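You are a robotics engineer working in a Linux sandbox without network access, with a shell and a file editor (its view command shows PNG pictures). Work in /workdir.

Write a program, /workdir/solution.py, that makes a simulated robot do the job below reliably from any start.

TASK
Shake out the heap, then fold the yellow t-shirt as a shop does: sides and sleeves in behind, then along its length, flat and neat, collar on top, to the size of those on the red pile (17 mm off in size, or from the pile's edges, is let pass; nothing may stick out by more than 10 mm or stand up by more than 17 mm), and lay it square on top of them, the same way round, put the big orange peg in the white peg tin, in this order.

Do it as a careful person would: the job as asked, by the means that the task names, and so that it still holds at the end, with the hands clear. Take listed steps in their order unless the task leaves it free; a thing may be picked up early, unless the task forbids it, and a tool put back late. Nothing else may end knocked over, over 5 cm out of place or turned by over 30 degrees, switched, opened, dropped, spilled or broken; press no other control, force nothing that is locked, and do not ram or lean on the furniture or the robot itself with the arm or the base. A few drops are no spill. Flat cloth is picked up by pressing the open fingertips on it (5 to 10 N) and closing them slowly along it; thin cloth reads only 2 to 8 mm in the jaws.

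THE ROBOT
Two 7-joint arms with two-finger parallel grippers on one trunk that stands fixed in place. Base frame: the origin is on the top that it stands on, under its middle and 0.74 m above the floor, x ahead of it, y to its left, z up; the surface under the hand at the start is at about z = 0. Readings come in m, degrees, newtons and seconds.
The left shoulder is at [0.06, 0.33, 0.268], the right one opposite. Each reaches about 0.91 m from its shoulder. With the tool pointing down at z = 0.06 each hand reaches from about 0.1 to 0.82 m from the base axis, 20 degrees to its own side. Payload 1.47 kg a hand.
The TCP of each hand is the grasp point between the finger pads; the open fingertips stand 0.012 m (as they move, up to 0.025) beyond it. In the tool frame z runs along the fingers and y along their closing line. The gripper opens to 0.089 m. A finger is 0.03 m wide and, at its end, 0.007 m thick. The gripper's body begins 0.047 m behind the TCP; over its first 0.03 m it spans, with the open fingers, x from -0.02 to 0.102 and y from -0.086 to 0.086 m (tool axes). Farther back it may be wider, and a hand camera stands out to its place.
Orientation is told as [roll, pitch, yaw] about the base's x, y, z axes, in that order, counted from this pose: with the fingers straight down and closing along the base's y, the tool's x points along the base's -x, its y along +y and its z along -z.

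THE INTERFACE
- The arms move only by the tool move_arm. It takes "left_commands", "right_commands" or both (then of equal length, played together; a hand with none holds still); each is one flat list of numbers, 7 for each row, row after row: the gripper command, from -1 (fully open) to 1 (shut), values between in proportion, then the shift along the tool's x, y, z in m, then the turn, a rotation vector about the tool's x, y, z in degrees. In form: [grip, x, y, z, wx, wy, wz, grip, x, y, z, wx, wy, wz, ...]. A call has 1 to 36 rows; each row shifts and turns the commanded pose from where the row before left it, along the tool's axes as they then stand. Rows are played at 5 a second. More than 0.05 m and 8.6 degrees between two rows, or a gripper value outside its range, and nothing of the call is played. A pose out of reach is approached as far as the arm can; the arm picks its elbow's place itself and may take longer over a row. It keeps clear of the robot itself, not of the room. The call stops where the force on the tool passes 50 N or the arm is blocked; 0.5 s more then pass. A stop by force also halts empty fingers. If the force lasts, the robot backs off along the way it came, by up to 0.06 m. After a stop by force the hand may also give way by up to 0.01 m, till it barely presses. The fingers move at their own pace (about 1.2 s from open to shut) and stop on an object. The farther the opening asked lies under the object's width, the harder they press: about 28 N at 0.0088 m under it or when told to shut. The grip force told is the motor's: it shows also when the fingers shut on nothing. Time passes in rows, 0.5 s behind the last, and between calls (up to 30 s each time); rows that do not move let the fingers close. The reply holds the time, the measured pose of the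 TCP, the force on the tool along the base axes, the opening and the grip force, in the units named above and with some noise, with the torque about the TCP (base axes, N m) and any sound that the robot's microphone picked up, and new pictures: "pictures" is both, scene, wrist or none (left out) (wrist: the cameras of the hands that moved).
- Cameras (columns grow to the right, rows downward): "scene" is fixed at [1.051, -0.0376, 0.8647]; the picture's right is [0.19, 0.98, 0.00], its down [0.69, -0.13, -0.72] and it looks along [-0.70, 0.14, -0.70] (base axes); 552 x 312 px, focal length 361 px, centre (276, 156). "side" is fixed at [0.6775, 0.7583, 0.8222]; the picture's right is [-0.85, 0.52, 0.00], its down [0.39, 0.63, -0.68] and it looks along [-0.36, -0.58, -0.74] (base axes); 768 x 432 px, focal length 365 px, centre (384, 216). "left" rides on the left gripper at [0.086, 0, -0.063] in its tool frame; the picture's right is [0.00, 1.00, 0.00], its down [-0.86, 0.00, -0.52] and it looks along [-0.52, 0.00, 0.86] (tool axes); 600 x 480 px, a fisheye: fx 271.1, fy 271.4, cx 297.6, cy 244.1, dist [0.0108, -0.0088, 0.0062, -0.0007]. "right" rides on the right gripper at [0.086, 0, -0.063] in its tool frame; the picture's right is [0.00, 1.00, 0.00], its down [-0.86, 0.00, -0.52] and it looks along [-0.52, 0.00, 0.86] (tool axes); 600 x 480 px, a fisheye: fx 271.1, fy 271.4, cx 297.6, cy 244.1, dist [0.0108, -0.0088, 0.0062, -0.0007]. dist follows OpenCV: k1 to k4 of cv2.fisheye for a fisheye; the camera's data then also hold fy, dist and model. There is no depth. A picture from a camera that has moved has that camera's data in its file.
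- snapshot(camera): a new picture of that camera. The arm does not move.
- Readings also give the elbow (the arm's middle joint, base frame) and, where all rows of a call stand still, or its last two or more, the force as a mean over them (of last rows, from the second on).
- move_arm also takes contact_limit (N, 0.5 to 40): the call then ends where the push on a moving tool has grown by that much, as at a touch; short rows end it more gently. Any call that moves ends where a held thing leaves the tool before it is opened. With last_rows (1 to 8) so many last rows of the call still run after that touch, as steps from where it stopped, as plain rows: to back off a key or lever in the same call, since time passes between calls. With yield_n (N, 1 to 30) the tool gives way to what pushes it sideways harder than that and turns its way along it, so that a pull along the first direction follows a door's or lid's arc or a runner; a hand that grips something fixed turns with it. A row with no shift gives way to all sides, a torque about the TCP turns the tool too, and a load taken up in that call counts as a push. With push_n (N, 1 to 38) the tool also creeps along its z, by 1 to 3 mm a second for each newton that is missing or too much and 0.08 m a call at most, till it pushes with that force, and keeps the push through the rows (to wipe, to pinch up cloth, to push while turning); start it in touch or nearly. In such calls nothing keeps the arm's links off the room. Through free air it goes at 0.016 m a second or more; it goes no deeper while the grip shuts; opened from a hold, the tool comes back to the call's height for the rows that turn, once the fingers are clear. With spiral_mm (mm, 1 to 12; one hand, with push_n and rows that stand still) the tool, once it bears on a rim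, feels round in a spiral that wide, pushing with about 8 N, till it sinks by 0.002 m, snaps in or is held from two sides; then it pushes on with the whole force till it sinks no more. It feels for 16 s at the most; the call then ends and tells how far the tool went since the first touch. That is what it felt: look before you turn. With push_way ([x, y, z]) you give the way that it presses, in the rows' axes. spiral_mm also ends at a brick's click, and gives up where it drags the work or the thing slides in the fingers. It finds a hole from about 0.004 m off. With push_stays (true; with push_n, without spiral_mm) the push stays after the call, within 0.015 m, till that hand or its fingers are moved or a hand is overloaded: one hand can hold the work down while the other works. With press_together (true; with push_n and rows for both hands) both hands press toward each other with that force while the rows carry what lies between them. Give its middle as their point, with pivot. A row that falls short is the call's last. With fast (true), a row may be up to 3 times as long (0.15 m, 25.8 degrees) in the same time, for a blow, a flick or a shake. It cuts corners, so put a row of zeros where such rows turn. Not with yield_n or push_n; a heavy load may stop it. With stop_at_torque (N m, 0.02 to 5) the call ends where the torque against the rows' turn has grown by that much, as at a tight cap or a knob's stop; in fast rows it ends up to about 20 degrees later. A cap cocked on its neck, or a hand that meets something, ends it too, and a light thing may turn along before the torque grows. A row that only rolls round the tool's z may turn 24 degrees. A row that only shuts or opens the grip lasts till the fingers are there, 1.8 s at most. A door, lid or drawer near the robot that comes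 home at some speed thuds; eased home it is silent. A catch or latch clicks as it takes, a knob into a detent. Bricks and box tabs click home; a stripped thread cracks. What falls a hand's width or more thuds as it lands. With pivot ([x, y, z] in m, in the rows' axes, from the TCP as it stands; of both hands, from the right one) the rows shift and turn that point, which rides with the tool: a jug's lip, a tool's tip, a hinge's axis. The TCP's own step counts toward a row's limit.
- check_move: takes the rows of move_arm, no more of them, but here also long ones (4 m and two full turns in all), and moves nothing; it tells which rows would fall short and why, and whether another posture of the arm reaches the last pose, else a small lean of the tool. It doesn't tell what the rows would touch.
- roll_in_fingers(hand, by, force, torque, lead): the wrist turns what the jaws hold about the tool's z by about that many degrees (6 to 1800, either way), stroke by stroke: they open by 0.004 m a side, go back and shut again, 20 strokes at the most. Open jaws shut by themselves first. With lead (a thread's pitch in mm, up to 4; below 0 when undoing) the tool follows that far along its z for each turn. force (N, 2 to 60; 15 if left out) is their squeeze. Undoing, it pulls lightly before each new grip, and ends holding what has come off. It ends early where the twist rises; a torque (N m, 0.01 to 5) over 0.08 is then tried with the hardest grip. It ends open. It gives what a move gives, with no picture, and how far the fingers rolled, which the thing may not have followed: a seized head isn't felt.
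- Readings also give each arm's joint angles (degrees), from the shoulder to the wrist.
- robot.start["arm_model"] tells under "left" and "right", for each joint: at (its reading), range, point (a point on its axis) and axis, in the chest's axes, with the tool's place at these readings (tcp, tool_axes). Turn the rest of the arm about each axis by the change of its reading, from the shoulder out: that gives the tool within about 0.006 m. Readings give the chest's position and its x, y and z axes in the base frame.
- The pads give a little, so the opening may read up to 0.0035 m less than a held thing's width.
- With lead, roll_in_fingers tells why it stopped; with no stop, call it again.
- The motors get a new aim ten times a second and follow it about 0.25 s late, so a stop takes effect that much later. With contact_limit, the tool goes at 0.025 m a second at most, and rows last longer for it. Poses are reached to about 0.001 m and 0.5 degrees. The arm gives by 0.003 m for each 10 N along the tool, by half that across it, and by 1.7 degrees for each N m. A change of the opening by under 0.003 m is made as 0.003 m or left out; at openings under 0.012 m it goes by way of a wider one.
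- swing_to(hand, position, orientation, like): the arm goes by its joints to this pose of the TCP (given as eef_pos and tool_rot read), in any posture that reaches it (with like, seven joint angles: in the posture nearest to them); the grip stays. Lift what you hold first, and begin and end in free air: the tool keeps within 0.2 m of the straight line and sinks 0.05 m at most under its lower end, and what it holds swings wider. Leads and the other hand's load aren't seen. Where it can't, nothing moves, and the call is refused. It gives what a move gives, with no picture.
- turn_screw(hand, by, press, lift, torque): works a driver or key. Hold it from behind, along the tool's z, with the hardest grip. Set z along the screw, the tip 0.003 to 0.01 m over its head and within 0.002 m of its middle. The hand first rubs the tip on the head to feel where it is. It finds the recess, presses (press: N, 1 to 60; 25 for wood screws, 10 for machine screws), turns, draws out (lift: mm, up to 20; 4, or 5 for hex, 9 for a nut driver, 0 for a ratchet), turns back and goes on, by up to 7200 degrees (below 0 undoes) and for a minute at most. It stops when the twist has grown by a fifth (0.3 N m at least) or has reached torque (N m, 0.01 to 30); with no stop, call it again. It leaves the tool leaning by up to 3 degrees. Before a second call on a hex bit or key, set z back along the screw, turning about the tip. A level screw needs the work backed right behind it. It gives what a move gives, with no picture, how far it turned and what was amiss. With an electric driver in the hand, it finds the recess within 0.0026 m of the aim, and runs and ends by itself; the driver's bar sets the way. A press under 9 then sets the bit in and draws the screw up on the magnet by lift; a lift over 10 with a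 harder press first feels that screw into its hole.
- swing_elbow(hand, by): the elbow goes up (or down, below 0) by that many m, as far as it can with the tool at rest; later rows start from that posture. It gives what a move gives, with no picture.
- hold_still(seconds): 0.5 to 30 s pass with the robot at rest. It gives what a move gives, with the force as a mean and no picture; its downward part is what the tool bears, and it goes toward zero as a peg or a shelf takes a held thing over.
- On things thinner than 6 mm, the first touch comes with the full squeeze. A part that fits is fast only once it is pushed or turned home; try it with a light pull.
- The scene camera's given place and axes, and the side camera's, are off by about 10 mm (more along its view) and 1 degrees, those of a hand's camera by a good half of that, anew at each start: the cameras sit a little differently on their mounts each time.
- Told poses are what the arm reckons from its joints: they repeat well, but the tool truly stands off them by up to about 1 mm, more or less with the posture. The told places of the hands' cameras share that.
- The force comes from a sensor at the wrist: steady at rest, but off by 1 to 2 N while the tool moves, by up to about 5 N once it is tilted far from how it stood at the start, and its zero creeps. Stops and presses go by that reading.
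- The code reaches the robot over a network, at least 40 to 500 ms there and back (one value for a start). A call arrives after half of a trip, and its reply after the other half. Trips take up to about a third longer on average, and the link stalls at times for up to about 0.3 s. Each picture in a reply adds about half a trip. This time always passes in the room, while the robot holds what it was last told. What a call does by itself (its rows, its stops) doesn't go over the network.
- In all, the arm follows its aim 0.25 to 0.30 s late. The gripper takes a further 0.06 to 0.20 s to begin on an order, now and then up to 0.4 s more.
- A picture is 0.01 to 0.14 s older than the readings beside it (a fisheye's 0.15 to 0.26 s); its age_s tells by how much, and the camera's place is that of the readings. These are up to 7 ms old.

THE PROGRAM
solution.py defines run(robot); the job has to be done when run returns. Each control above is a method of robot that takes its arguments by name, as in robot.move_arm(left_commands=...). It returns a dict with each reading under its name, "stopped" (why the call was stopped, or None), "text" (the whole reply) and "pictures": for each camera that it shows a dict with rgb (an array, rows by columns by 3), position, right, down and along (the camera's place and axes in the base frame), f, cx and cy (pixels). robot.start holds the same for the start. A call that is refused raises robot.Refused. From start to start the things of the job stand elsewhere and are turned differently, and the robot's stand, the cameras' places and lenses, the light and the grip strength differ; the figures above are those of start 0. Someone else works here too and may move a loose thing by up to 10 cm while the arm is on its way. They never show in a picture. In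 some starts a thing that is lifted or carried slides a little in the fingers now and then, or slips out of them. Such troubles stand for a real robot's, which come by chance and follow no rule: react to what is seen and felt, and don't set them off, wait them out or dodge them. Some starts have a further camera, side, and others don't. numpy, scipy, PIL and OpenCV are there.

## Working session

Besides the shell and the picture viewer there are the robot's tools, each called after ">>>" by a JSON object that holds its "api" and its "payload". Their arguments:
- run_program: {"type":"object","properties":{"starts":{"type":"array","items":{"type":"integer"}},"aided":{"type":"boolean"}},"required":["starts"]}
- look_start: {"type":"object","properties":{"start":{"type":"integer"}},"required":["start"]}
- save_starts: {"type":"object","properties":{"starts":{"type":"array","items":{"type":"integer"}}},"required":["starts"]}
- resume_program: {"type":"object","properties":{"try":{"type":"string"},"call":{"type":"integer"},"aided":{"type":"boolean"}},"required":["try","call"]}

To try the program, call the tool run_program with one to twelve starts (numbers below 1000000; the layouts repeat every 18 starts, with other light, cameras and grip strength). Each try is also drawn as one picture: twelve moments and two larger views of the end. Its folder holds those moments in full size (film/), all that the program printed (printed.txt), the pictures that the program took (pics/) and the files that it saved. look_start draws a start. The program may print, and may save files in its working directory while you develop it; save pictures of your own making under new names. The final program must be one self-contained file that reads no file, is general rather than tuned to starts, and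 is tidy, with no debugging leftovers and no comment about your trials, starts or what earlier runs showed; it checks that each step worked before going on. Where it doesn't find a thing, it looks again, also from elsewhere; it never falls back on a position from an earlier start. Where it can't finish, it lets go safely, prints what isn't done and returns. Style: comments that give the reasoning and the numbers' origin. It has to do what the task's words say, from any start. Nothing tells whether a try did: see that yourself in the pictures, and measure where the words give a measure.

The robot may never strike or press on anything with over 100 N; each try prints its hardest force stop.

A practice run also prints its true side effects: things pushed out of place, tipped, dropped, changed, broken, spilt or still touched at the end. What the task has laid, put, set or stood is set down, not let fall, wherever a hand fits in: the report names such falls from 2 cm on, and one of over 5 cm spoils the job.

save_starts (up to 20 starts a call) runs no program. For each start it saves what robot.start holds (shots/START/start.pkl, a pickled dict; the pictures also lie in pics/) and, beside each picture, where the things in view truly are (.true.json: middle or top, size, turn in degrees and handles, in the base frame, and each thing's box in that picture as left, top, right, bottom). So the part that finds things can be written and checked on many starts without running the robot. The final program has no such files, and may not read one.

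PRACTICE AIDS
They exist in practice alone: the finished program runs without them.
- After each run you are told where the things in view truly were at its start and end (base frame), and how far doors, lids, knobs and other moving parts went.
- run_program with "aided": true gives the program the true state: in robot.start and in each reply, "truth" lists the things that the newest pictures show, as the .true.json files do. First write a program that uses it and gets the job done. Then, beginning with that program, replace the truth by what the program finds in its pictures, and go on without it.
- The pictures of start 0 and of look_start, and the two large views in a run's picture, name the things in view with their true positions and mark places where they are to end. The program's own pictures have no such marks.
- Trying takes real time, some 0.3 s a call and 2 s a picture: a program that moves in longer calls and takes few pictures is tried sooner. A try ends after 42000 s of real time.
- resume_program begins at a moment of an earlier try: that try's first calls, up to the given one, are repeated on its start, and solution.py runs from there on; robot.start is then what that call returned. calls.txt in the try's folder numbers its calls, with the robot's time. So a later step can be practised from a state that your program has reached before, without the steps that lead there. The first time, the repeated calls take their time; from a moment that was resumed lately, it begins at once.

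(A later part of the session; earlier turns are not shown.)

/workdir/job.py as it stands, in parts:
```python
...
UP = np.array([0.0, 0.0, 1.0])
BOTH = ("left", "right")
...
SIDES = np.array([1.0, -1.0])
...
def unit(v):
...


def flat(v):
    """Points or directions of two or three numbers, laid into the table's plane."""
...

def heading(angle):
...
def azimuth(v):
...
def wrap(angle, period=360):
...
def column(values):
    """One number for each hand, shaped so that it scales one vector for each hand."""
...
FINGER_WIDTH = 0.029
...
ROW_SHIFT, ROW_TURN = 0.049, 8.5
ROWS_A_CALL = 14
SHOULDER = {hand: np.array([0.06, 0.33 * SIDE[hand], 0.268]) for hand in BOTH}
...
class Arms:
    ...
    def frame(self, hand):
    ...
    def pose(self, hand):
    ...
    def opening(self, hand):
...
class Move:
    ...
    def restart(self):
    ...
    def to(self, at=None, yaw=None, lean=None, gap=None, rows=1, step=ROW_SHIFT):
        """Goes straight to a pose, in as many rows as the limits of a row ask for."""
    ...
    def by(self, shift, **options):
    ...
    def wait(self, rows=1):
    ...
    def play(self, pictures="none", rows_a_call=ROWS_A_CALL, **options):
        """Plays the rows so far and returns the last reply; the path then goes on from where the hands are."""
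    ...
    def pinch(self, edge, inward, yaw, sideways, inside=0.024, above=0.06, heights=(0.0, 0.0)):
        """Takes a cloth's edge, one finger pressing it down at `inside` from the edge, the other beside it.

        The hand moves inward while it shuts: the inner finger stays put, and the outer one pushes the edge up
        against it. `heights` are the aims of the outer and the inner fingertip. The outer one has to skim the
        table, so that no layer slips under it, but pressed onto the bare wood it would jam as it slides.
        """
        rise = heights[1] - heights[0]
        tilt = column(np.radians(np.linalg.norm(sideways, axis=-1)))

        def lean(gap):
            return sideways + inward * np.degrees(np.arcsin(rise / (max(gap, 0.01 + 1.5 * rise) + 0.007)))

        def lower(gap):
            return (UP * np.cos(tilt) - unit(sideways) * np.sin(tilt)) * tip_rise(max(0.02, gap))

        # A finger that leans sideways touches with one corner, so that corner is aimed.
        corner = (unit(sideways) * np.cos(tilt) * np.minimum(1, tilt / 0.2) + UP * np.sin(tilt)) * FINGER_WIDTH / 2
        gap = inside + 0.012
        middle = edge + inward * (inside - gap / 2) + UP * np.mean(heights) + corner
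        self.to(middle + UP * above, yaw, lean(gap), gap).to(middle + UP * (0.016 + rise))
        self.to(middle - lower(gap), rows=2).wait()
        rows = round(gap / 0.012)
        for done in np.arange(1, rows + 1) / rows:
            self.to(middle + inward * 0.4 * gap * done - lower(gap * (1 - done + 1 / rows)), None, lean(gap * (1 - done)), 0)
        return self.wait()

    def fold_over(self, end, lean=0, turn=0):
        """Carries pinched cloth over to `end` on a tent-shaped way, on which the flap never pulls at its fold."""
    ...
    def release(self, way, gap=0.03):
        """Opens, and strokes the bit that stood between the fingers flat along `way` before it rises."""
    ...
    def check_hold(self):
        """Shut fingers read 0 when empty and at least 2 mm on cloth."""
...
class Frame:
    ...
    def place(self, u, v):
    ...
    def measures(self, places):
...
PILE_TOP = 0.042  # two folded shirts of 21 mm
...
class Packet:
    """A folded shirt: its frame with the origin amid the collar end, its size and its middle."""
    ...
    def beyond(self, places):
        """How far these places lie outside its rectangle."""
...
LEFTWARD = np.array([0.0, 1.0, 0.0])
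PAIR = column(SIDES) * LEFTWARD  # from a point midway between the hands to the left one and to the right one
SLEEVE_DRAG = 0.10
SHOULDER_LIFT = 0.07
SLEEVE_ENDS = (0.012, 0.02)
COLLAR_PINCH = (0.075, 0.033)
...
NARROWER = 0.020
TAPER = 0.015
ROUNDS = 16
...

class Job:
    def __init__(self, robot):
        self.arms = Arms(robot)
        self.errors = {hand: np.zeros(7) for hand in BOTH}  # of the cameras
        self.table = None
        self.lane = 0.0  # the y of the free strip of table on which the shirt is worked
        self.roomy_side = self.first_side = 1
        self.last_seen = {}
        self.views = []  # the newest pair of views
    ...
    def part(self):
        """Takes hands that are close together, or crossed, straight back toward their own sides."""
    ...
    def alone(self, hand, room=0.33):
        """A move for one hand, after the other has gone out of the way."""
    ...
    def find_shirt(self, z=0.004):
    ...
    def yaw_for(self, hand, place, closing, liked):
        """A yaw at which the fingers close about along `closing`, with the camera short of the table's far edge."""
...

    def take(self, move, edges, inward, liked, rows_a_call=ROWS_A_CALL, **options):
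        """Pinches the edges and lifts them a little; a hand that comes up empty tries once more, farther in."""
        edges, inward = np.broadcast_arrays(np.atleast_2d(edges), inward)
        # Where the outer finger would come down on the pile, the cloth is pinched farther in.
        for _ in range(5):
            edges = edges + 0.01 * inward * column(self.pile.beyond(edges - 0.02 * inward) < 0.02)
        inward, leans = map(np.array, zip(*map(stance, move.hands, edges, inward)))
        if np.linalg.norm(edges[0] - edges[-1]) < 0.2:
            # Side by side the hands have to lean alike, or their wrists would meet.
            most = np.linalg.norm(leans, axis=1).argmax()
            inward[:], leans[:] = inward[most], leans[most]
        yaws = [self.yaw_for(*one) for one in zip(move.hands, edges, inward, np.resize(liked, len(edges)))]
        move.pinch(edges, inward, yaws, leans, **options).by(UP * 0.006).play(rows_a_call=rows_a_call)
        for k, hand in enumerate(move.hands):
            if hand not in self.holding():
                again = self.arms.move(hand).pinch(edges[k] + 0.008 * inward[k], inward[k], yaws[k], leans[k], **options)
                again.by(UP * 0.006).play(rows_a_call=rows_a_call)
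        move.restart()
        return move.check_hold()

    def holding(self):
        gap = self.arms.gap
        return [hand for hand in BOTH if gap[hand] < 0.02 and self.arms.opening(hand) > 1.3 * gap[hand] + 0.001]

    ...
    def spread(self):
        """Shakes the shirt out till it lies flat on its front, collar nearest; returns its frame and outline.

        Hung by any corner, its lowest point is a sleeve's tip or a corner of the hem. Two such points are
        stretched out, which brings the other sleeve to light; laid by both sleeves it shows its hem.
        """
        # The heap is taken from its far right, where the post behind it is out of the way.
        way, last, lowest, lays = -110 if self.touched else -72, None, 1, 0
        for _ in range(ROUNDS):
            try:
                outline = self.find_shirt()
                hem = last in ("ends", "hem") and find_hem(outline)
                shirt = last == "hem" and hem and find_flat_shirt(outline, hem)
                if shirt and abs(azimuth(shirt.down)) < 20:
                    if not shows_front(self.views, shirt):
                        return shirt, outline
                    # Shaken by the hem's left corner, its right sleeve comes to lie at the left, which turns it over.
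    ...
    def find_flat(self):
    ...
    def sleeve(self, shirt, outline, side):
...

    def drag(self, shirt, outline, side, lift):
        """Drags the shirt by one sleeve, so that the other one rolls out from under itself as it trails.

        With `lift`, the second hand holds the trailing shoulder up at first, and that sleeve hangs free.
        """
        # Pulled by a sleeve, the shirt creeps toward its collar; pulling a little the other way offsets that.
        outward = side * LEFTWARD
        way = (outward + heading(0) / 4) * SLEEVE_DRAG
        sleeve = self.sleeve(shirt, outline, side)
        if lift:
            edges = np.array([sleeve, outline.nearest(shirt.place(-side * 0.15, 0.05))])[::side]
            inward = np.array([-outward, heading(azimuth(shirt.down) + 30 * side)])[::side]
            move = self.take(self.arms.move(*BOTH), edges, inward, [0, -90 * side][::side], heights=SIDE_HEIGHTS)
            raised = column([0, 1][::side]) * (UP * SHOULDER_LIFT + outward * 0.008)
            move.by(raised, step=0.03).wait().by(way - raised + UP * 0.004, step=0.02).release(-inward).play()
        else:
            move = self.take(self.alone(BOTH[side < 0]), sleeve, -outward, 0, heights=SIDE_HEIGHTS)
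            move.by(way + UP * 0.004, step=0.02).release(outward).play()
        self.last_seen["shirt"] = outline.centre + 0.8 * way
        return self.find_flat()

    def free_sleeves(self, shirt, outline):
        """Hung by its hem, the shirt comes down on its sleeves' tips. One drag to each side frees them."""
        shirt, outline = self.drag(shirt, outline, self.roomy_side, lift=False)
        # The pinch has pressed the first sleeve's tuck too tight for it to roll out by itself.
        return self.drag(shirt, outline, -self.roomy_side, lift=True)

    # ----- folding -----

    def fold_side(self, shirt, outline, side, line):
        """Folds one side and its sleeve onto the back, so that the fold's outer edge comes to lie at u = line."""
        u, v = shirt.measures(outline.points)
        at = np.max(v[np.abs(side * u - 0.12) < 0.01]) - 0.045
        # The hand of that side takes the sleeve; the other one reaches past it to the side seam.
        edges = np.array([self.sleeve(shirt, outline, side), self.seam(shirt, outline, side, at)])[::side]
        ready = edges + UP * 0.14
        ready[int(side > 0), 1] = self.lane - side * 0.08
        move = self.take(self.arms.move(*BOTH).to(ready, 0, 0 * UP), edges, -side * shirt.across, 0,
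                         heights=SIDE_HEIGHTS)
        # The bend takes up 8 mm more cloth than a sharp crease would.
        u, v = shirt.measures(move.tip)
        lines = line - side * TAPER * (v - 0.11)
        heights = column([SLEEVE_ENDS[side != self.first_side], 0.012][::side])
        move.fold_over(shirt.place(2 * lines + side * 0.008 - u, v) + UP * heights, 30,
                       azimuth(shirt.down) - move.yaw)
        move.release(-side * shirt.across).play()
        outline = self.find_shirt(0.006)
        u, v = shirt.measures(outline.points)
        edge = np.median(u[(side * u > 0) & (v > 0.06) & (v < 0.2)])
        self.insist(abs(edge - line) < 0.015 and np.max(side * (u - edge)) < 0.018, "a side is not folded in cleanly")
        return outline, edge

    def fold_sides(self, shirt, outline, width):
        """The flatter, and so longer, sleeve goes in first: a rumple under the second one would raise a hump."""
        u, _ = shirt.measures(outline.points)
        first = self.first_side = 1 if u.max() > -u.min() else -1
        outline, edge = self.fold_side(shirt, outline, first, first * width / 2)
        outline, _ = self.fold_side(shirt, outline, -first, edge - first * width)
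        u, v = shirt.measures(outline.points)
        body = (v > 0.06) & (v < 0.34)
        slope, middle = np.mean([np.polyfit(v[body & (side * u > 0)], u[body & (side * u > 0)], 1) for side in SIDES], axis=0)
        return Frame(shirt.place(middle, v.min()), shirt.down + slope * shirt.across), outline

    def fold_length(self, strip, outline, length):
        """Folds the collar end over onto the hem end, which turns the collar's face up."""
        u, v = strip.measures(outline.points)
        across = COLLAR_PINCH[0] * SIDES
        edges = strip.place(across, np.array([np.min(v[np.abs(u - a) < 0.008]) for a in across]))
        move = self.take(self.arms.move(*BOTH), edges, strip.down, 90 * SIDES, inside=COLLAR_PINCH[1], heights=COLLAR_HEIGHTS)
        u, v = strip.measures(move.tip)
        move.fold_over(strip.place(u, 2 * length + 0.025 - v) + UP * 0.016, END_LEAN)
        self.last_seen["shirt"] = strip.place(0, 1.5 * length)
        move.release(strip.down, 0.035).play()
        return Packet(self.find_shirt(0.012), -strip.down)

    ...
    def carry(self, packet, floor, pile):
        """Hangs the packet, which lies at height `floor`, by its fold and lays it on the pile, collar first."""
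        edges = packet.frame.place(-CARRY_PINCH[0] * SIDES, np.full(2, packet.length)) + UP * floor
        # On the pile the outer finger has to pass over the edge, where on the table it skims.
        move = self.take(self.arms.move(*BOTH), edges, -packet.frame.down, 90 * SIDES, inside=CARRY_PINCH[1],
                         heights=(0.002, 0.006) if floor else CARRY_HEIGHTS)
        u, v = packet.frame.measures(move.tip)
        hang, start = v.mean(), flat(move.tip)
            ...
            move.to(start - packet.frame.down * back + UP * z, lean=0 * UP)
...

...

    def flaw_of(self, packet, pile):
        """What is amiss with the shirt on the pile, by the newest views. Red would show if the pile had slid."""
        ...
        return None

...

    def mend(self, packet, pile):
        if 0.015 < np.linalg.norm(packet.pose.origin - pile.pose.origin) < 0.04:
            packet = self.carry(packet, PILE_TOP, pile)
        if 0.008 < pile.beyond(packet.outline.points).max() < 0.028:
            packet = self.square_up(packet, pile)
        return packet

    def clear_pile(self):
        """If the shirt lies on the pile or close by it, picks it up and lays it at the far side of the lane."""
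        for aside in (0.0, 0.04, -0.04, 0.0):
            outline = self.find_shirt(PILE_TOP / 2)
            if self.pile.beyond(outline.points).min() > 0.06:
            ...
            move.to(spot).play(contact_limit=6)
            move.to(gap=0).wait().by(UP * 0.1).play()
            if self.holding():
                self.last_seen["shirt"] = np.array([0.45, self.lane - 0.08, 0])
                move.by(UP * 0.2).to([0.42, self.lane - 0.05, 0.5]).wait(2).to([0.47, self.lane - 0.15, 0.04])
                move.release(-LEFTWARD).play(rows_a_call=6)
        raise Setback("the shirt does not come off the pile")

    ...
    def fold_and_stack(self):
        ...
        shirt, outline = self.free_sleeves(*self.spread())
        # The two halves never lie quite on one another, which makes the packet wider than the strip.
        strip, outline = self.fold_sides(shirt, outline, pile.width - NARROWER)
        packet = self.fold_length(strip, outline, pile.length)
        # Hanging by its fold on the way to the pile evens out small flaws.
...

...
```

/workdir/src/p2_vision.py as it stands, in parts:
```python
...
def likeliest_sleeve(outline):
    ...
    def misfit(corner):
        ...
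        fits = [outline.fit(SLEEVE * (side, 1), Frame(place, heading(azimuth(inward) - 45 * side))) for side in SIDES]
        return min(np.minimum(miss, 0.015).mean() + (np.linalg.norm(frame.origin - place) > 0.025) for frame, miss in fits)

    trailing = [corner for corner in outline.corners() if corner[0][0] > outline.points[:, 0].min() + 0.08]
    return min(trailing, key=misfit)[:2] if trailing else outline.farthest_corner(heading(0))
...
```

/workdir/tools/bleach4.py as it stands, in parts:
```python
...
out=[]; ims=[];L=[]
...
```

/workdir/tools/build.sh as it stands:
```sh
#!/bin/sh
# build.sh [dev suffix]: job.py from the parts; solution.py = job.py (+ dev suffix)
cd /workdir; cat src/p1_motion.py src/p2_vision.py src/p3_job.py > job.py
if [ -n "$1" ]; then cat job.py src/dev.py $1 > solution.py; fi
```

```bash
cd /workdir; grep -h -A1 "/clear_pile t" runs/026_start2{03,07,10,11}/log.txt | grep -v "^--" | cut -c1-130 | head -50; ls runs/026_start206 | grep -v pkl; tail -5 runs/026_start206/calls.txt | cut -c1-300; ls runs/026_start206/pics | head -8; ls runs/026_start206/pics | wc -l; cat runs/026_start206/pics/$(ls runs/026_start206/pics | grep json | sed -n 9p); cat runs/026_start206/printed.txt | tail -5; for r in runs/026_*; do grep -h "^#" $r/log.txt | awk '{for(i=1;i<=NF;i++) if($i=="real") print $(i+1), $3}' | sort -n | tail -2 | tr '\n' ' '; echo; done
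```

```text
#142 move_ return_pile/clear_pile t=350.7 (+2.6) real 7 
      l [0.339 0.215 0.09 ] yaw 45 lean [-0.  0.] F [0.3, -0.2, 0.4] o 0.0399 q [8, -23, 15, 160, 8, 44, 61]
#143 move_ return_pile/clear_pile t=353.3 (+2.6) real 169 stopped in row 2 (left hand): the force on the tool changed by as much a
      l [0.34  0.213 0.052] yaw 45 lean [ 0. -0.] F [-0.1, -0.1, 4.0] o 0.0399 q [8, -16, 16, 162, 8, 34, 62]
#144 move_ return_pile/clear_pile t=356.3 (+3.0) real 175 
      l [0.339 0.214 0.151] yaw 45 lean [0. 0.] F [0.0, 0.2, 0.2] o 0.0021 q [8, -31, 14, 154, 8, 57, 61]
#145 move_ return_pile/clear_pile t=358.2 (+1.9) real 88 
      l [0.351 0.181 0.37 ] yaw 45 lean [-0.  0.] F [0.2, -0.2, 0.1] o 0.0021 q [7, -28, 14, 115, 7, 93, 65]
#146 move_ return_pile/clear_pile t=360.0 (+1.8) real 77 
      l [ 0.412 -0.016  0.481] yaw 45 lean [ 3. -3.] F [0.1, -0.2, -0.4] o 0.0021 q [19, 14, 34, 56, -8, 109, 94]
#147 move_ return_pile/clear_pile t=361.8 (+1.8) real 104 
      l [ 0.437 -0.08   0.363] yaw 45 lean [ 0. -0.] F [-0.3, -0.2, 0.6] o 0.0021 q [24, 21, 33, 66, -11, 95, 99]
#148 move_ return_pile/clear_pile t=363.7 (+1.9) real 136 
      l [ 0.466 -0.14   0.086] yaw 45 lean [ 0. -0.] F [0.2, -0.1, 0.3] o 0.0021 q [28, 39, 28, 86, -20, 60, 106]
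#149 move_ return_pile/clear_pile t=365.9 (+2.2) real 176 
      l [ 0.471 -0.18   0.116] yaw 45 lean [ 0. -0.] F [0.1, 0.0, 0.2] o 0.03 q [34, 44, 26, 72, -19, 68, 106]
#136 move_ return_pile/clear_pile t=338.8 (+2.5) real 6 
      l [0.333 0.22  0.09 ] yaw 45 lean [-0. -0.] F [-0.1, 0.4, 0.3] o 0.0399 q [31, -24, -10, 161, -6, 44, 71]
#137 move_ return_pile/clear_pile t=341.6 (+2.8) real 149 stopped in row 2 (left hand): the force on the tool changed by as much a
      l [0.335 0.219 0.052] yaw 45 lean [ 0. -0.] F [-0.5, 0.7, 3.3] o 0.0399 q [31, -18, -10, 163, -5, 34, 71]
#138 move_ return_pile/clear_pile t=344.6 (+3.0) real 370 
      l [0.334 0.219 0.151] yaw 45 lean [-0.  0.] F [0.2, 0.1, 0.2] o 0.0015 q [29, -32, -7, 155, -5, 57, 71]
#139 move_ return_pile/clear_pile t=346.5 (+1.9) real 175 
      l [0.344 0.186 0.37 ] yaw 45 lean [-0. -0.] F [0.4, 0.3, -0.2] o 0.0015 q [32, -29, -4, 116, -2, 92, 74]
#140 move_ return_pile/clear_pile t=349.2 (+2.7) real 123 
      l [ 0.409 -0.015  0.482] yaw 45 lean [ 3. -3.] F [0.3, 0.1, -0.4] o 0.0015 q [38, 11, 8, 57, -2, 108, 91]
#141 move_ return_pile/clear_pile t=351.2 (+2.0) real 47 
      l [ 0.435 -0.079  0.362] yaw 45 lean [0. 0.] F [0.2, 0.2, -0.1] o 0.0015 q [41, 19, 10, 67, -3, 94, 95]
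#142 move_ return_pile/clear_pile t=353.3 (+2.1) real 64 
      l [ 0.464 -0.139  0.086] yaw 45 lean [-0. -0.] F [0.2, 0.3, 0.3] o 0.0015 q [43, 36, 8, 87, -6, 58, 98]
#143 move_ return_pile/clear_pile t=356.3 (+3.0) real 116 
      l [ 0.469 -0.18   0.116] yaw 45 lean [-0. -0.] F [0.1, 0.2, 0.5] o 0.0297 q [46, 42, 8, 72, -6, 67, 100]
#135 move_ return_pile/clear_pile t=342.0 (+2.4) real 7 
      l [0.337 0.036 0.09 ] yaw 45 lean [ 0. -0.] F [0.1, 0.0, 0.3] o 0.0396 q [28, -3, 19, 140, 1, 42, 91]
#136 move_ return_pile/clear_pile t=344.7 (+2.7) real 155 stopped in row 2 (left hand): the force on the tool changed by as much a
      l [0.338 0.035 0.051] yaw 45 lean [ 0. -0.] F [-0.7, 0.1, 3.4] o 0.0396 q [28, 3, 19, 142, -2, 35, 93]
#137 move_ return_pile/clear_pile t=351.1 (+6.4) real 409 
      l [0.336 0.036 0.149] yaw 45 lean [0. 0.] F [0.3, 0.0, -0.2] o 0.002 q [28, -9, 18, 136, 4, 53, 89]
#138 move_ return_pile/clear_pile t=352.9 (+1.8) real 155 
      l [0.348 0.004 0.369] yaw 45 lean [-0.  0.] F [-0.1, 0.1, -0.4] o 0.002 q [27, -7, 20, 97, 2, 90, 91]
#139 move_ return_pile/clear_pile t=354.7 (+1.8) real 115 
      l [ 0.411 -0.184  0.481] yaw 45 lean [ 12. -17.] F [-0.1, 0.0, -0.1] o 0.002 q [41, 23, 25, 49, -12, 89, 106]
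#140 move_ return_pile/clear_pile t=356.5 (+1.8) real 113 
      l [ 0.436 -0.246  0.365] yaw 45 lean [  9. -14.] F [-0.3, 0.7, 1.3] o 0.002 q [45, 35, 23, 48, -15, 82, 108]
#141 move_ return_pile/clear_pile t=358.3 (+1.8) real 137 
      l [ 0.465 -0.307  0.089] yaw 45 lean [ 5. -8.] F [0.2, -0.1, 2.1] o 0.002 q [51, 64, 17, 42, -17, 67, 108]
#142 move_ return_pile/clear_pile t=361.6 (+3.3) real 275 
      l [ 0.469 -0.345  0.114] yaw 45 lean [  9. -15.] F [0.0, 0.0, 0.0] o 0.03 q [53, 64, 16, 39, -16, 61, 109]
#151 move_ return_pile/clear_pile t=393.4 (+2.5) real 6 
      l [0.355 0.072 0.089] yaw 45 lean [ 0. -0.] F [-0.4, 0.0, 0.0] o 0.0397 q [53, -5, -12, 143, -1, 42, 87]
log.txt
pics
printed.txt
solution.py
000_left.json
000_left.png
000_right.json
000_right.png
000_scene.json
000_scene.png
000_side.json
000_side.png
112
{"position": [0.3813, 0.28, 0.3863], "right": [0.0032, -1.0, 0.0025], "down": [-0.9808, -0.0026, 0.1951], "along": [-0.1951, -0.0031, -0.9808], "f": 271.1, "cx": 297.6, "cy": 244.1, "fy": 271.4, "dist": [0.0108, -0.0088, 0.0062, -0.0007], "model": "fisheye", "age_s": 0.197}tips 0.252 0.210 t 150
folded 0.186 x 0.246 out 0.010 t 207
laid first 1 0.231 x 0.256 out 0.017 ext 0.243 over [40. 19. 13. 21.] top 0.073 the shirt is not the size of those on the pile
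FLAW the shirt is not the size of those on the pile
peg True
257 spread/lay_by_hem 275 spread/lay_by_ends 
265 spread/lay_by_hem 358 lay_by_ends/pull_taut 
233 spread/lay_by_ends 250 spread/lay_by_ends 
300 fold_sides/fold_side 357 fold_and_stack/fold_length 
260 stack/carry 295 stack/carry 
187 fold_and_stack/fold_length 190 spread/lay_by_ends 
211 stack/carry 370 return_pile/clear_pile 
351 spread/lay_by_ends 409 lay_by_ends/pull_taut 
275 return_pile/clear_pile 409 return_pile/clear_pile 
273 stack/carry 427 return_pile/clear_pile 
325 lay_by_ends/pull_taut 354 spread/lay_by_ends 
304 lay_by_ends/pull_taut 335 spread/lay_by_ends tail: cannot open 'runs/026_start206/calls.txt' for reading: No such file or directory
```

```bash
cd /workdir; python3 - <<'E'
p='src/p3_job.py'; s=open(p).read()
def rep(a,b,n=1):
    global s
    assert s.count(a)==n,(a,s.count(a)); s=s.replace(a,b)
def between(a,b,new):
    global s
    i=s.index(a); j=s.index(b,i); s=s[:i]+new+s[j:]
between('SLEEVE_DRAG = 0.10','class Job:','''LAYER = 0.0012  # one layer of the cloth, as the jaws read it
# Aims of the outer and the inner fingertip in a pinch: the inner one rides on the layers that lie there.
SIDE_HEIGHTS, COLLAR_HEIGHTS, FOLD_HEIGHTS = (-0.001, 0.0015), (0.0005, 0.003), (0.0005, 0.008)
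# The task lets pass 17 mm in size and place, of which 1 mm is left to the cameras, and 10 mm that stick out.
SIZE_LEEWAY, STICKING_LEEWAY = 0.016, 0.010
# Spreading takes three or four rounds, and as many again to turn the shirt over; this allows for both twice.
SPREADING_ROUNDS = 16
# Folding anew takes up to 450 s. A try that begins after this many is the last, so that the peg is put away too.
FOLDING_TRIES, LATE = 4, 1100


''')
rep('range(ROUNDS)','range(SPREADING_ROUNDS)')
between('    def take(self','    def holding(','''    def take(self, move, edges, inward, liked, layers=1, rows_a_call=ROWS_A_CALL, **options):
        """Pinches the edges and lifts them a little; a hand with fewer than `layers` tries once more, farther in."""
        edges, inward = np.broadcast_arrays(np.atleast_2d(edges), inward)
        # Where the outer finger would come down on the pile, the cloth is pinched farther in.
        for _ in range(5):
            edges = edges + 0.01 * inward * column(self.pile.beyond(edges - 0.02 * inward) < 0.02) * (edges[:, 2:] == 0)
        inward, leans = map(np.array, zip(*map(stance, move.hands, edges, inward)))
        if np.linalg.norm(edges[0] - edges[-1]) < 0.2:
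            # Side by side the hands have to lean alike, or their wrists would meet.
            most = np.linalg.norm(leans, axis=1).argmax()
            inward[:], leans[:] = inward[most], leans[most]
        yaws = [self.yaw_for(*one) for one in zip(move.hands, edges, inward, np.resize(liked, len(edges)))]
        move.pinch(edges, inward, yaws, leans, **options).by(UP * 0.006).play(rows_a_call=rows_a_call)
        for k, hand in enumerate(move.hands):
            if self.arms.opening(hand) < (layers - 0.2) * LAYER:
                again = self.arms.move(hand).to(gap=0.03)
                again.pinch(edges[k] + 0.006 * inward[k], inward[k], yaws[k], leans[k], **options)
                again.by(UP * 0.006).play(rows_a_call=rows_a_call)
        move.restart()
        return move.check_hold()

''')
between('    def drag(self','    # ----- folding','''    def free_sleeves(self, shirt, outline):
        """Hung by its hem, the shirt comes down on its sleeves' tips, which are then tucked under by up to 5 cm.

        It is dragged twice as far to one side and back, and the sleeve that trails rolls out from under itself.
        """
        for side in (self.roomy_side, -self.roomy_side):
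            # Pulled by a sleeve, the shirt creeps toward its collar; pulling a little the other way offsets that.
            outward = side * LEFTWARD
            way = (outward + heading(0) / 4) * 0.10
            move = self.take(self.alone(BOTH[side < 0]), self.sleeve(shirt, outline, side), -outward, 0,
                             heights=SIDE_HEIGHTS)
            move.by(way + UP * 0.004, step=0.02).release(outward).play()
            self.last_seen["shirt"] = outline.centre + 0.8 * way
            shirt, outline = self.find_flat()
        return shirt, outline

''')
rep('''        # The bend takes up 8 mm more cloth than a sharp crease would.
        u, v = shirt.measures(move.tip)
        lines = line - side * TAPER * (v - 0.11)
        heights = column([SLEEVE_ENDS[side != self.first_side], 0.012][::side])
''','''        # The line runs 4 mm inward down to the hem, to keep that end hidden under the collar's. The bend takes up
        # 8 mm more cloth than a sharp crease would. The second sleeve is set down on top of the first.
        u, v = shirt.measures(move.tip)
        lines = line - side * 0.015 * (v - 0.11)
        heights = column([0.012 if side == self.first_side else 0.02, 0.012][::side])
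''')
rep('''        slope, middle = np.mean([np.polyfit(v[body & (side * u > 0)], u[body & (side * u > 0)], 1) for side in SIDES], axis=0)
''','''        slope, middle = np.mean([np.polyfit(v[part], u[part], 1) for part in (body & (u > 0), body & (u < 0))], axis=0)
''')
between('        across = COLLAR_PINCH[0] * SIDES','        self.last_seen["shirt"] = strip','''        # The hands pinch between the collar's points and the side folds, deep enough to hold the shoulders' flaps.
        across = 0.075 * SIDES
        edges = strip.place(across, np.array([np.min(v[np.abs(u - a) < 0.008]) for a in across]))
        move = self.take(self.arms.move(*BOTH), edges, strip.down, 90 * SIDES, layers=1.8, inside=0.033,
                         heights=COLLAR_HEIGHTS)
        # The bend round the sleeves and the bit that stands in the jaws take up 25 mm of the length.
        u, v = strip.measures(move.tip)
        move.fold_over(strip.place(u, 2 * length + 0.025 - v) + UP * 0.016, 15)
''')
between('        edges = packet.frame.place(-CARRY','    def flaw_of(','''        # Each hand pinches a finger's width in from an end of the fold, where it is eight layers thick. With much
        # fewer in the jaws, the flap of that side would fall open.
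        u, v = packet.frame.measures(packet.outline.points)
        end = u[v > packet.length - 0.03]
        middle = (end.max() + end.min()) / 2
        across = middle - SIDES * (np.ptp(end) / 2 - FINGER_WIDTH)
        fold = np.array([np.max(v[np.abs(u - a) < 0.008]) for a in across])
        # On the pile the outer finger has to pass over the edge, where on the table it skims.
        move = self.take(self.arms.move(*BOTH), packet.frame.place(across, fold) + UP * floor, -packet.frame.down,
                         90 * SIDES, layers=4.4, inside=0.028, heights=(0.002, 0.006) if floor else FOLD_HEIGHTS)
        u, v = packet.frame.measures(move.tip)
        hang, start = column(packet.length - (fold - v)), flat(move.tip)
        for back, z in ((0.03, floor + 0.06), (0.13, floor + hang - 0.02), (0.14, PILE_TOP + hang + 0.04)):
            move.to(start - packet.frame.down * back + UP * z, lean=0 * UP)
        collar = pile.frame.place(u - middle, 0 * u + (pile.length - packet.length) / 2 + 0.001) + UP * PILE_TOP
        # The side that was folded first rolls out 4 mm farther than the other as it hangs.
        collar += 0.002 * self.first_side * pile.frame.across
        down = pile.frame.down
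        yaws = move.yaw + wrap(azimuth(down) - azimuth(packet.frame.down))
        # The collar touches down 2 cm too far out and is drawn back by that much, so that it cannot roll under.
        move.to(collar - down * 0.025 + UP * (hang + 0.04), yaws).wait(2).play()
        self.last_seen["shirt"] = pile.pose.origin
        move.check_hold().to(collar - down * 0.02 + UP * hang)
        move.to(collar + down * (hang - 0.07) + UP * 0.05, lean=down * 7.5, step=0.03)
        move.to(collar + down * hang + UP * 0.014, lean=down * 15, step=0.02)
        move.wait().release(down, 0.035).play()
        return Packet(self.find_shirt(PILE_TOP + 0.012), down)

    def square_up(self, packet, pile):
        """Pushes the shirt in from both sides, just above the pile, where it hangs over most.

        The cloth springs back by half, so the fingers go as far inside the pile's edge as it lay outside.
        """
        outward = -column(SIDES) * pile.frame.across
        u, v = pile.frame.measures(packet.outline.points)
        widest = [np.argmax(-side * u) for side in SIDES]
        depth = np.clip(np.abs(u[widest]) - pile.width / 2, 0.003, 0.011)
        flush = (pile.frame.place(0, np.clip(v[widest], 0.05, pile.length - 0.05))
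                 + outward * (pile.width + FINGER_WIDTH) / 2 + UP * (PILE_TOP + 0.002))
        self.part()
        move = self.arms.move(*BOTH).to(flush + 0.035 * outward + UP * 0.15, azimuth(outward), 0 * UP, 0.035)
        move.by(UP * -0.15).to(flush - column(depth) * outward, step=0.009).wait()
        move.by(0.02 * outward).by(UP * 0.1).play()
        return Packet(self.find_shirt(PILE_TOP + 0.012), pile.frame.down)

''')
between('    def mend(','    def clear_pile(','''    def mend(self, packet, pile):
        """Lays the shirt anew if it is off the pile's middle, and squares it up while it hangs well over."""
        if 0.015 < np.linalg.norm(packet.pose.origin - pile.pose.origin) < 0.04:
            packet = self.carry(packet, PILE_TOP, pile)
        for least in (0.006, 0.009):
            over = np.abs(pile.frame.measures(packet.outline.points)[0]).max() - pile.width / 2
            if (over > least or packet.sticks_out > least + 0.001) and over < 0.028:
                packet = self.square_up(packet, pile)
        return packet

''')
rep('''            move.to(gap=0).wait().by(UP * 0.1).play()
''','''            move.to(gap=0).play()
            move.wait().by(UP * 0.1).play(rows_a_call=2)
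''')
rep('move.release(-LEFTWARD).play(rows_a_call=6)','move.release(-LEFTWARD).play(rows_a_call=5)')
rep('''        # The two halves never lie quite on one another, which makes the packet wider than the strip.
        strip, outline = self.fold_sides(shirt, outline, pile.width - NARROWER)
''','''        # The side folds roll out by 9 mm each while the shirt is doubled and carried.
        strip, outline = self.fold_sides(shirt, outline, pile.width - 0.018)
''')
open(p,'w').write(s)
p='src/p1_motion.py'; s=open(p).read()
rep('ROWS_A_CALL = 14','ROWS_A_CALL = 10  # about two seconds, after which the readings are checked')
rep('''        # A finger that leans sideways touches with one corner, so that corner is aimed.
        corner = (unit(sideways) * np.cos(tilt) * np.minimum(1, tilt / 0.2) + UP * np.sin(tilt)) * FINGER_WIDTH / 2
''','''        # A finger that leans sideways touches with one corner, and holds with the half of its width next to that.
        corner = (unit(sideways) * np.minimum(0.5, tilt / 0.4) + UP * np.sin(tilt)) * FINGER_WIDTH / 2
''')
rep('''            self.to(middle + inward * 0.4 * gap * done - lower(gap * (1 - done + 1 / rows)), None, lean(gap * (1 - done)), 0)
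''','''            self.to(middle + inward * 0.4 * gap * done - lower(gap * (1 - done + 1 / rows)),
                    lean=lean(gap * (1 - done)), gap=0)
''')
open(p,'w').write(s)
E
sh tools/build.sh; awk 'length>120{print FILENAME": "FNR": "length}' job.py; cat tools/mock5.py
```

```text
job.py: 661: 123
job.py: 1302: 122
"""kinematic mock of the whole job"""
import sys,io,contextlib,types,traceback; sys.path.insert(0,'/workdir/tools'); sys.path.insert(0,'/workdir')
from mock import *
Mock.hold_still=lambda s,seconds:s.out(1); Mock.swing_elbow=lambda s,hand,by:s.out(2)
for n in map(int,sys.argv[1:]):
    G_={'START':n}; exec(open('/workdir/job.py').read()+'\nimport sys,traceback\n'+open('/workdir/exp/dry.py').read().split('def attempt')[0].replace('.385','.42').replace('.24, .128','.229, .133'),G_); J=types.SimpleNamespace(**G_)
    T=lay(n%18); heap=np.array(T['yellow t-shirt']['centre']); peg=np.array(T['big orange peg']['centre']); P=T['folded red t-shirt']; tin=J.flat(peg)+[.08,-.13,0]
    m=Mock(n); j=J.Job(m)
    for k,h in enumerate(J.BOTH): j.arms.swing(h,np.array([0.36,0.28*J.SIDES[k],0.275]),140*J.SIDES[k],10*J.heading(140*J.SIDES[k]))
    j.table=types.SimpleNamespace(patches=lambda *a:[],far_edge=round((heap[0]+0.12-0.03)/0.05)*0.05+0.03); j.lane=max(-.165,np.clip(0,peg[1]+0.28,P['centre'][1]-0.375))
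    J.Job.look=lambda j,m:(m.wait(2).play(),[])[1]
    J.Job.holding=lambda j:[h for h in J.BOTH if j.arms.gap[h]<.02]
    _st=J.stance
    def st(h,e,i):
        r=_st(h,e,i); sk=J.wrap(J.azimuth(r[0])-J.azimuth(i))
        if abs(sk)>1 or np.linalg.norm(r[1]) or not J.SPAN[0]<J.span(h,e+i*.02,r[1]+r[0]*7)<J.SPAN[1]: print('   stance',h,e.round(2),'skew %.0f'%sk,r[1].round(),'span %.3f'%J.span(h,e+i*.02,r[1]+r[0]*7),file=sys.stderr)
        return r
    G_['stance']=st
    def find_pile(j,covered=False):
        j.views_of(np.array(P['centre'])); d=-J.heading(P['yaw']+90); j.pile=J.Packet(J.poly(J.Frame(np.array(P['centre'])-d*0.11,d),J.PACK)); return j.pile
    J.Job.find_pile=find_pile; _p=J.Job.push
    def push(j,pile,l,along,aside=0,turn=0):
        c=_p(j,pile,l,along,aside,turn); P['centre']=c; P['yaw']+=np.clip(turn,-np.degrees(abs(along)/.3),np.degrees(abs(along)/.3)); print('   push',l,c.round(3),round(P['yaw']+90),file=sys.stderr); return c
    J.Job.push=push
    sh=J.Frame([min(0.625,j.table.far_edge-0.012)-0.44,j.lane,0],J.heading(0)); k=[0]
    def find_shirt(z=0):
        c=j.last_seen.get('shirt',np.array([0.4,j.lane,0])); j.views_of(c); who=sys._getframe(1).f_code.co_name
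        f=J.Frame([sh.origin[0],c[1],0],sh.down)
        if who=='find_flat': return J.poly(f,J.FULL)
        if who=='fold_side' and not k[0]:
            k[0]=1; o=J.poly(f,J.FULL); o.points[:,1]=c[1]+j.first_side*np.minimum(j.first_side*(o.points[:,1]-c[1]),0.087); return o
        if who=='fold_side': return J.poly(f,J.STRIP)
        d=-sh.down if who in('fold_length','stack') else -J.heading(P['yaw']+90); return J.poly(J.Frame(c-d*0.11,d),J.PACK)
    j.find_shirt=find_shirt; j.views_of(sh.place(0,0.2)); print('==',n,'lane %.2f'%j.lane,file=sys.stderr)
    def spread():
        j.shake(*J.poly(J.Frame(heap-[0.05,0,0],J.heading(0)),[(0,0),(.08,0),(.08,.1)]).farthest_corner(J.heading(-72))); j.views_of(sh.place(0,0.2))
        o=J.poly(J.Frame([0.4,j.lane-0.22,0],J.heading(90)),[(0,0),(.05,0),(.05,.44)]); j.lay_by_ends(o.farthest_corner(J.heading(75)),o.farthest_corner(J.heading(-90))); j.views_of(sh.place(0,0.2))
        if j.lane<0: j.shake(np.array([0.27,j.lane-0.22,0]),J.heading(60)); j.views_of(sh.place(0,0.2))
        j.lay_by_hem(J.poly(J.Frame([0.58-.42,j.lane,0],J.heading(0)),J.FULL),np.array([[0.58,j.lane+.16,0],[0.58,j.lane-.16,0]]),J.heading(180)); j.views_of(sh.place(0,0.2))
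        return sh,J.poly(sh,J.FULL)
    j.spread=spread; j.roomy_side=-1 if j.lane<0 else 1
    j.fold_and_stack(); pile=j.find_pile()
    j.carry(pile,J.PILE_TOP,pile); j.square_up(pile,pile); j.stacked=False; j.return_pile()
    G_['find_tin']=lambda *a:tin; G_['find_peg']=lambda *a:(J.flat(peg),J.heading(T['big orange peg']['yaw'])); hp=iter([0,1]); G_['holds_peg']=lambda *a:next(hp)
    j.last_seen.update(peg=J.flat(peg),tin=tin); j.put_peg_away(); j.let_go()
    print('   clock',round(m.st['clock']),'calls',m.n,file=sys.stderr)
```

```bash
cd /workdir; python3 - <<'E'
p='src/p3_job.py'; s=open(p).read()
def rep(a,b,n=1):
    global s
    assert s.count(a)==n,(a,s.count(a)); s=s.replace(a,b)
rep('''        # Where the outer finger would come down on the pile, the cloth is pinched farther in.
        for _ in range(5):
            edges = edges + 0.01 * inward * column(self.pile.beyond(edges - 0.02 * inward) < 0.02) * (edges[:, 2:] == 0)
''','''        # Cloth on the table is pinched farther in where the outer finger would come down on the pile.
        for _ in range(5):
            hemmed_in = (self.pile.beyond(edges - 0.02 * inward) < 0.02) & (edges[:, 2] < PILE_TOP / 2)
            edges = edges + 0.01 * inward * column(hemmed_in)
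''')
rep('FOLDING_TRIES, LATE = 4, 1100','FOLDING_TRIES, LATE = 4, 900')
rep('''        flush = (pile.frame.place(0, np.clip(v[widest], 0.05, pile.length - 0.05))
''','''        flush = (pile.frame.place(0, np.clip(v[widest], 0.05, pile.length - 0.05))
''')
open(p,'w').write(s)
p='src/p2_vision.py'; s=open(p).read()
rep('''        return min(np.minimum(miss, 0.015).mean() + (np.linalg.norm(frame.origin - place) > 0.025) for frame, miss in fits)
''','''        return min(np.minimum(miss, 0.015).mean() + (np.linalg.norm(frame.origin - place) > 0.025)
                   for frame, miss in fits)
''')
open(p,'w').write(s)
E
sh tools/build.sh; awk 'length>120{print FILENAME": "FNR": "$0}' job.py; python3 tools/mock5.py 0 10 12 17 2>&1 | cut -c1-160 | tail -70
```

```text
job.py: 1304:         shown = [packet.beyond(part.points).max() for part in self.table.patches(self.views, grid, PILE_TOP, red, 0.0005)]
== 0 lane 0.00
   stance right [0.56 0.16 0.  ] skew 0 [ 5. -0.  0.] span 0.620
   stance left [ 0.56 -0.16  0.  ] skew 0 [ 5. -0. -0.] span 0.621
   push True [0.4   0.468 0.   ] -20
   push False [0.36  0.225 0.   ] 0
   stance left [0.24 0.29 0.04] skew 0 [ 0. 20. -0.] span 0.154
   push False [0.339 0.507 0.   ] -19
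   push True [0.242 0.541 0.   ] -19
   clock 427 calls 189
== 10 lane 0.10
   stance left [0.26 0.33 0.  ] skew 0 [-5. -0.  0.] span 0.154
   stance left [0.26 0.33 0.  ] skew 0 [-5.  0. -0.] span 0.154
   stance right [0.5  0.26 0.  ] skew 0 [15. -0.  0.] span 0.635
   stance left [0.14 0.17 0.  ] skew 0 [ 0. 15. -0.] span 0.168
   push True [0.33  0.646 0.   ] 0
   push False [0.33  0.324 0.   ] 0
   stance left [0.21 0.39 0.04] skew 0 [  0. -20.  -0.] span 0.149
   push False [0.246 0.645 0.   ] 0
   push True [0.164 0.645 0.   ] 0
   clock 423 calls 189
== 12 lane -0.17
   stance right [ 0.27 -0.38  0.  ] skew 0 [-4.  3.  0.] span 0.165
   stance left [ 0.56 -0.33  0.  ] skew -30 [ 26. -15.  -0.] span 0.624
   stance right [ 0.19 -0.24  0.  ] skew 0 [ -0. -20.   0.] span 0.152
   push True [0.343 0.206 0.   ] 13
   push False [0.36  0.059 0.   ] 0
   push False [0.306 0.196 0.   ] 13
   clock 443 calls 195
== 17 lane 0.15
   stance right [0.56 0.31 0.  ] skew 15 [29.  8. -0.] span 0.633
   stance left [0.19 0.22 0.  ] skew 0 [ 0. 15. -0.] span 0.148
   push False [0.359 0.372 0.   ] 0
   stance left [0.24 0.44 0.04] skew 0 [ 0. -5. -0.] span 0.150
   push False [0.287 0.617 0.   ] 29
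   clock 392 calls 173
```

```bash
cd /workdir; ls; wc -l src/* job.py; cat tools/build.sh; awk 'length>120{print FILENAME": "FNR": "length}' job.py
```

```text
__pycache__
base.py
exp
job.py
old
pics
runs
shots
solution.py
src
start0
tools
view
vis.py
    53 src/dev.py
   316 src/p1_motion.py
   471 src/p2_vision.py
   664 src/p3_job.py
  1451 job.py
  2955 total
#!/bin/sh
# build.sh [dev suffix]: job.py from the parts; solution.py = job.py (+ dev suffix)
cd /workdir; cat src/p1_motion.py src/p2_vision.py src/p3_job.py > job.py
if [ -n "$1" ]; then cat job.py src/dev.py $1 > solution.py; fi
job.py: 1304: 122
```

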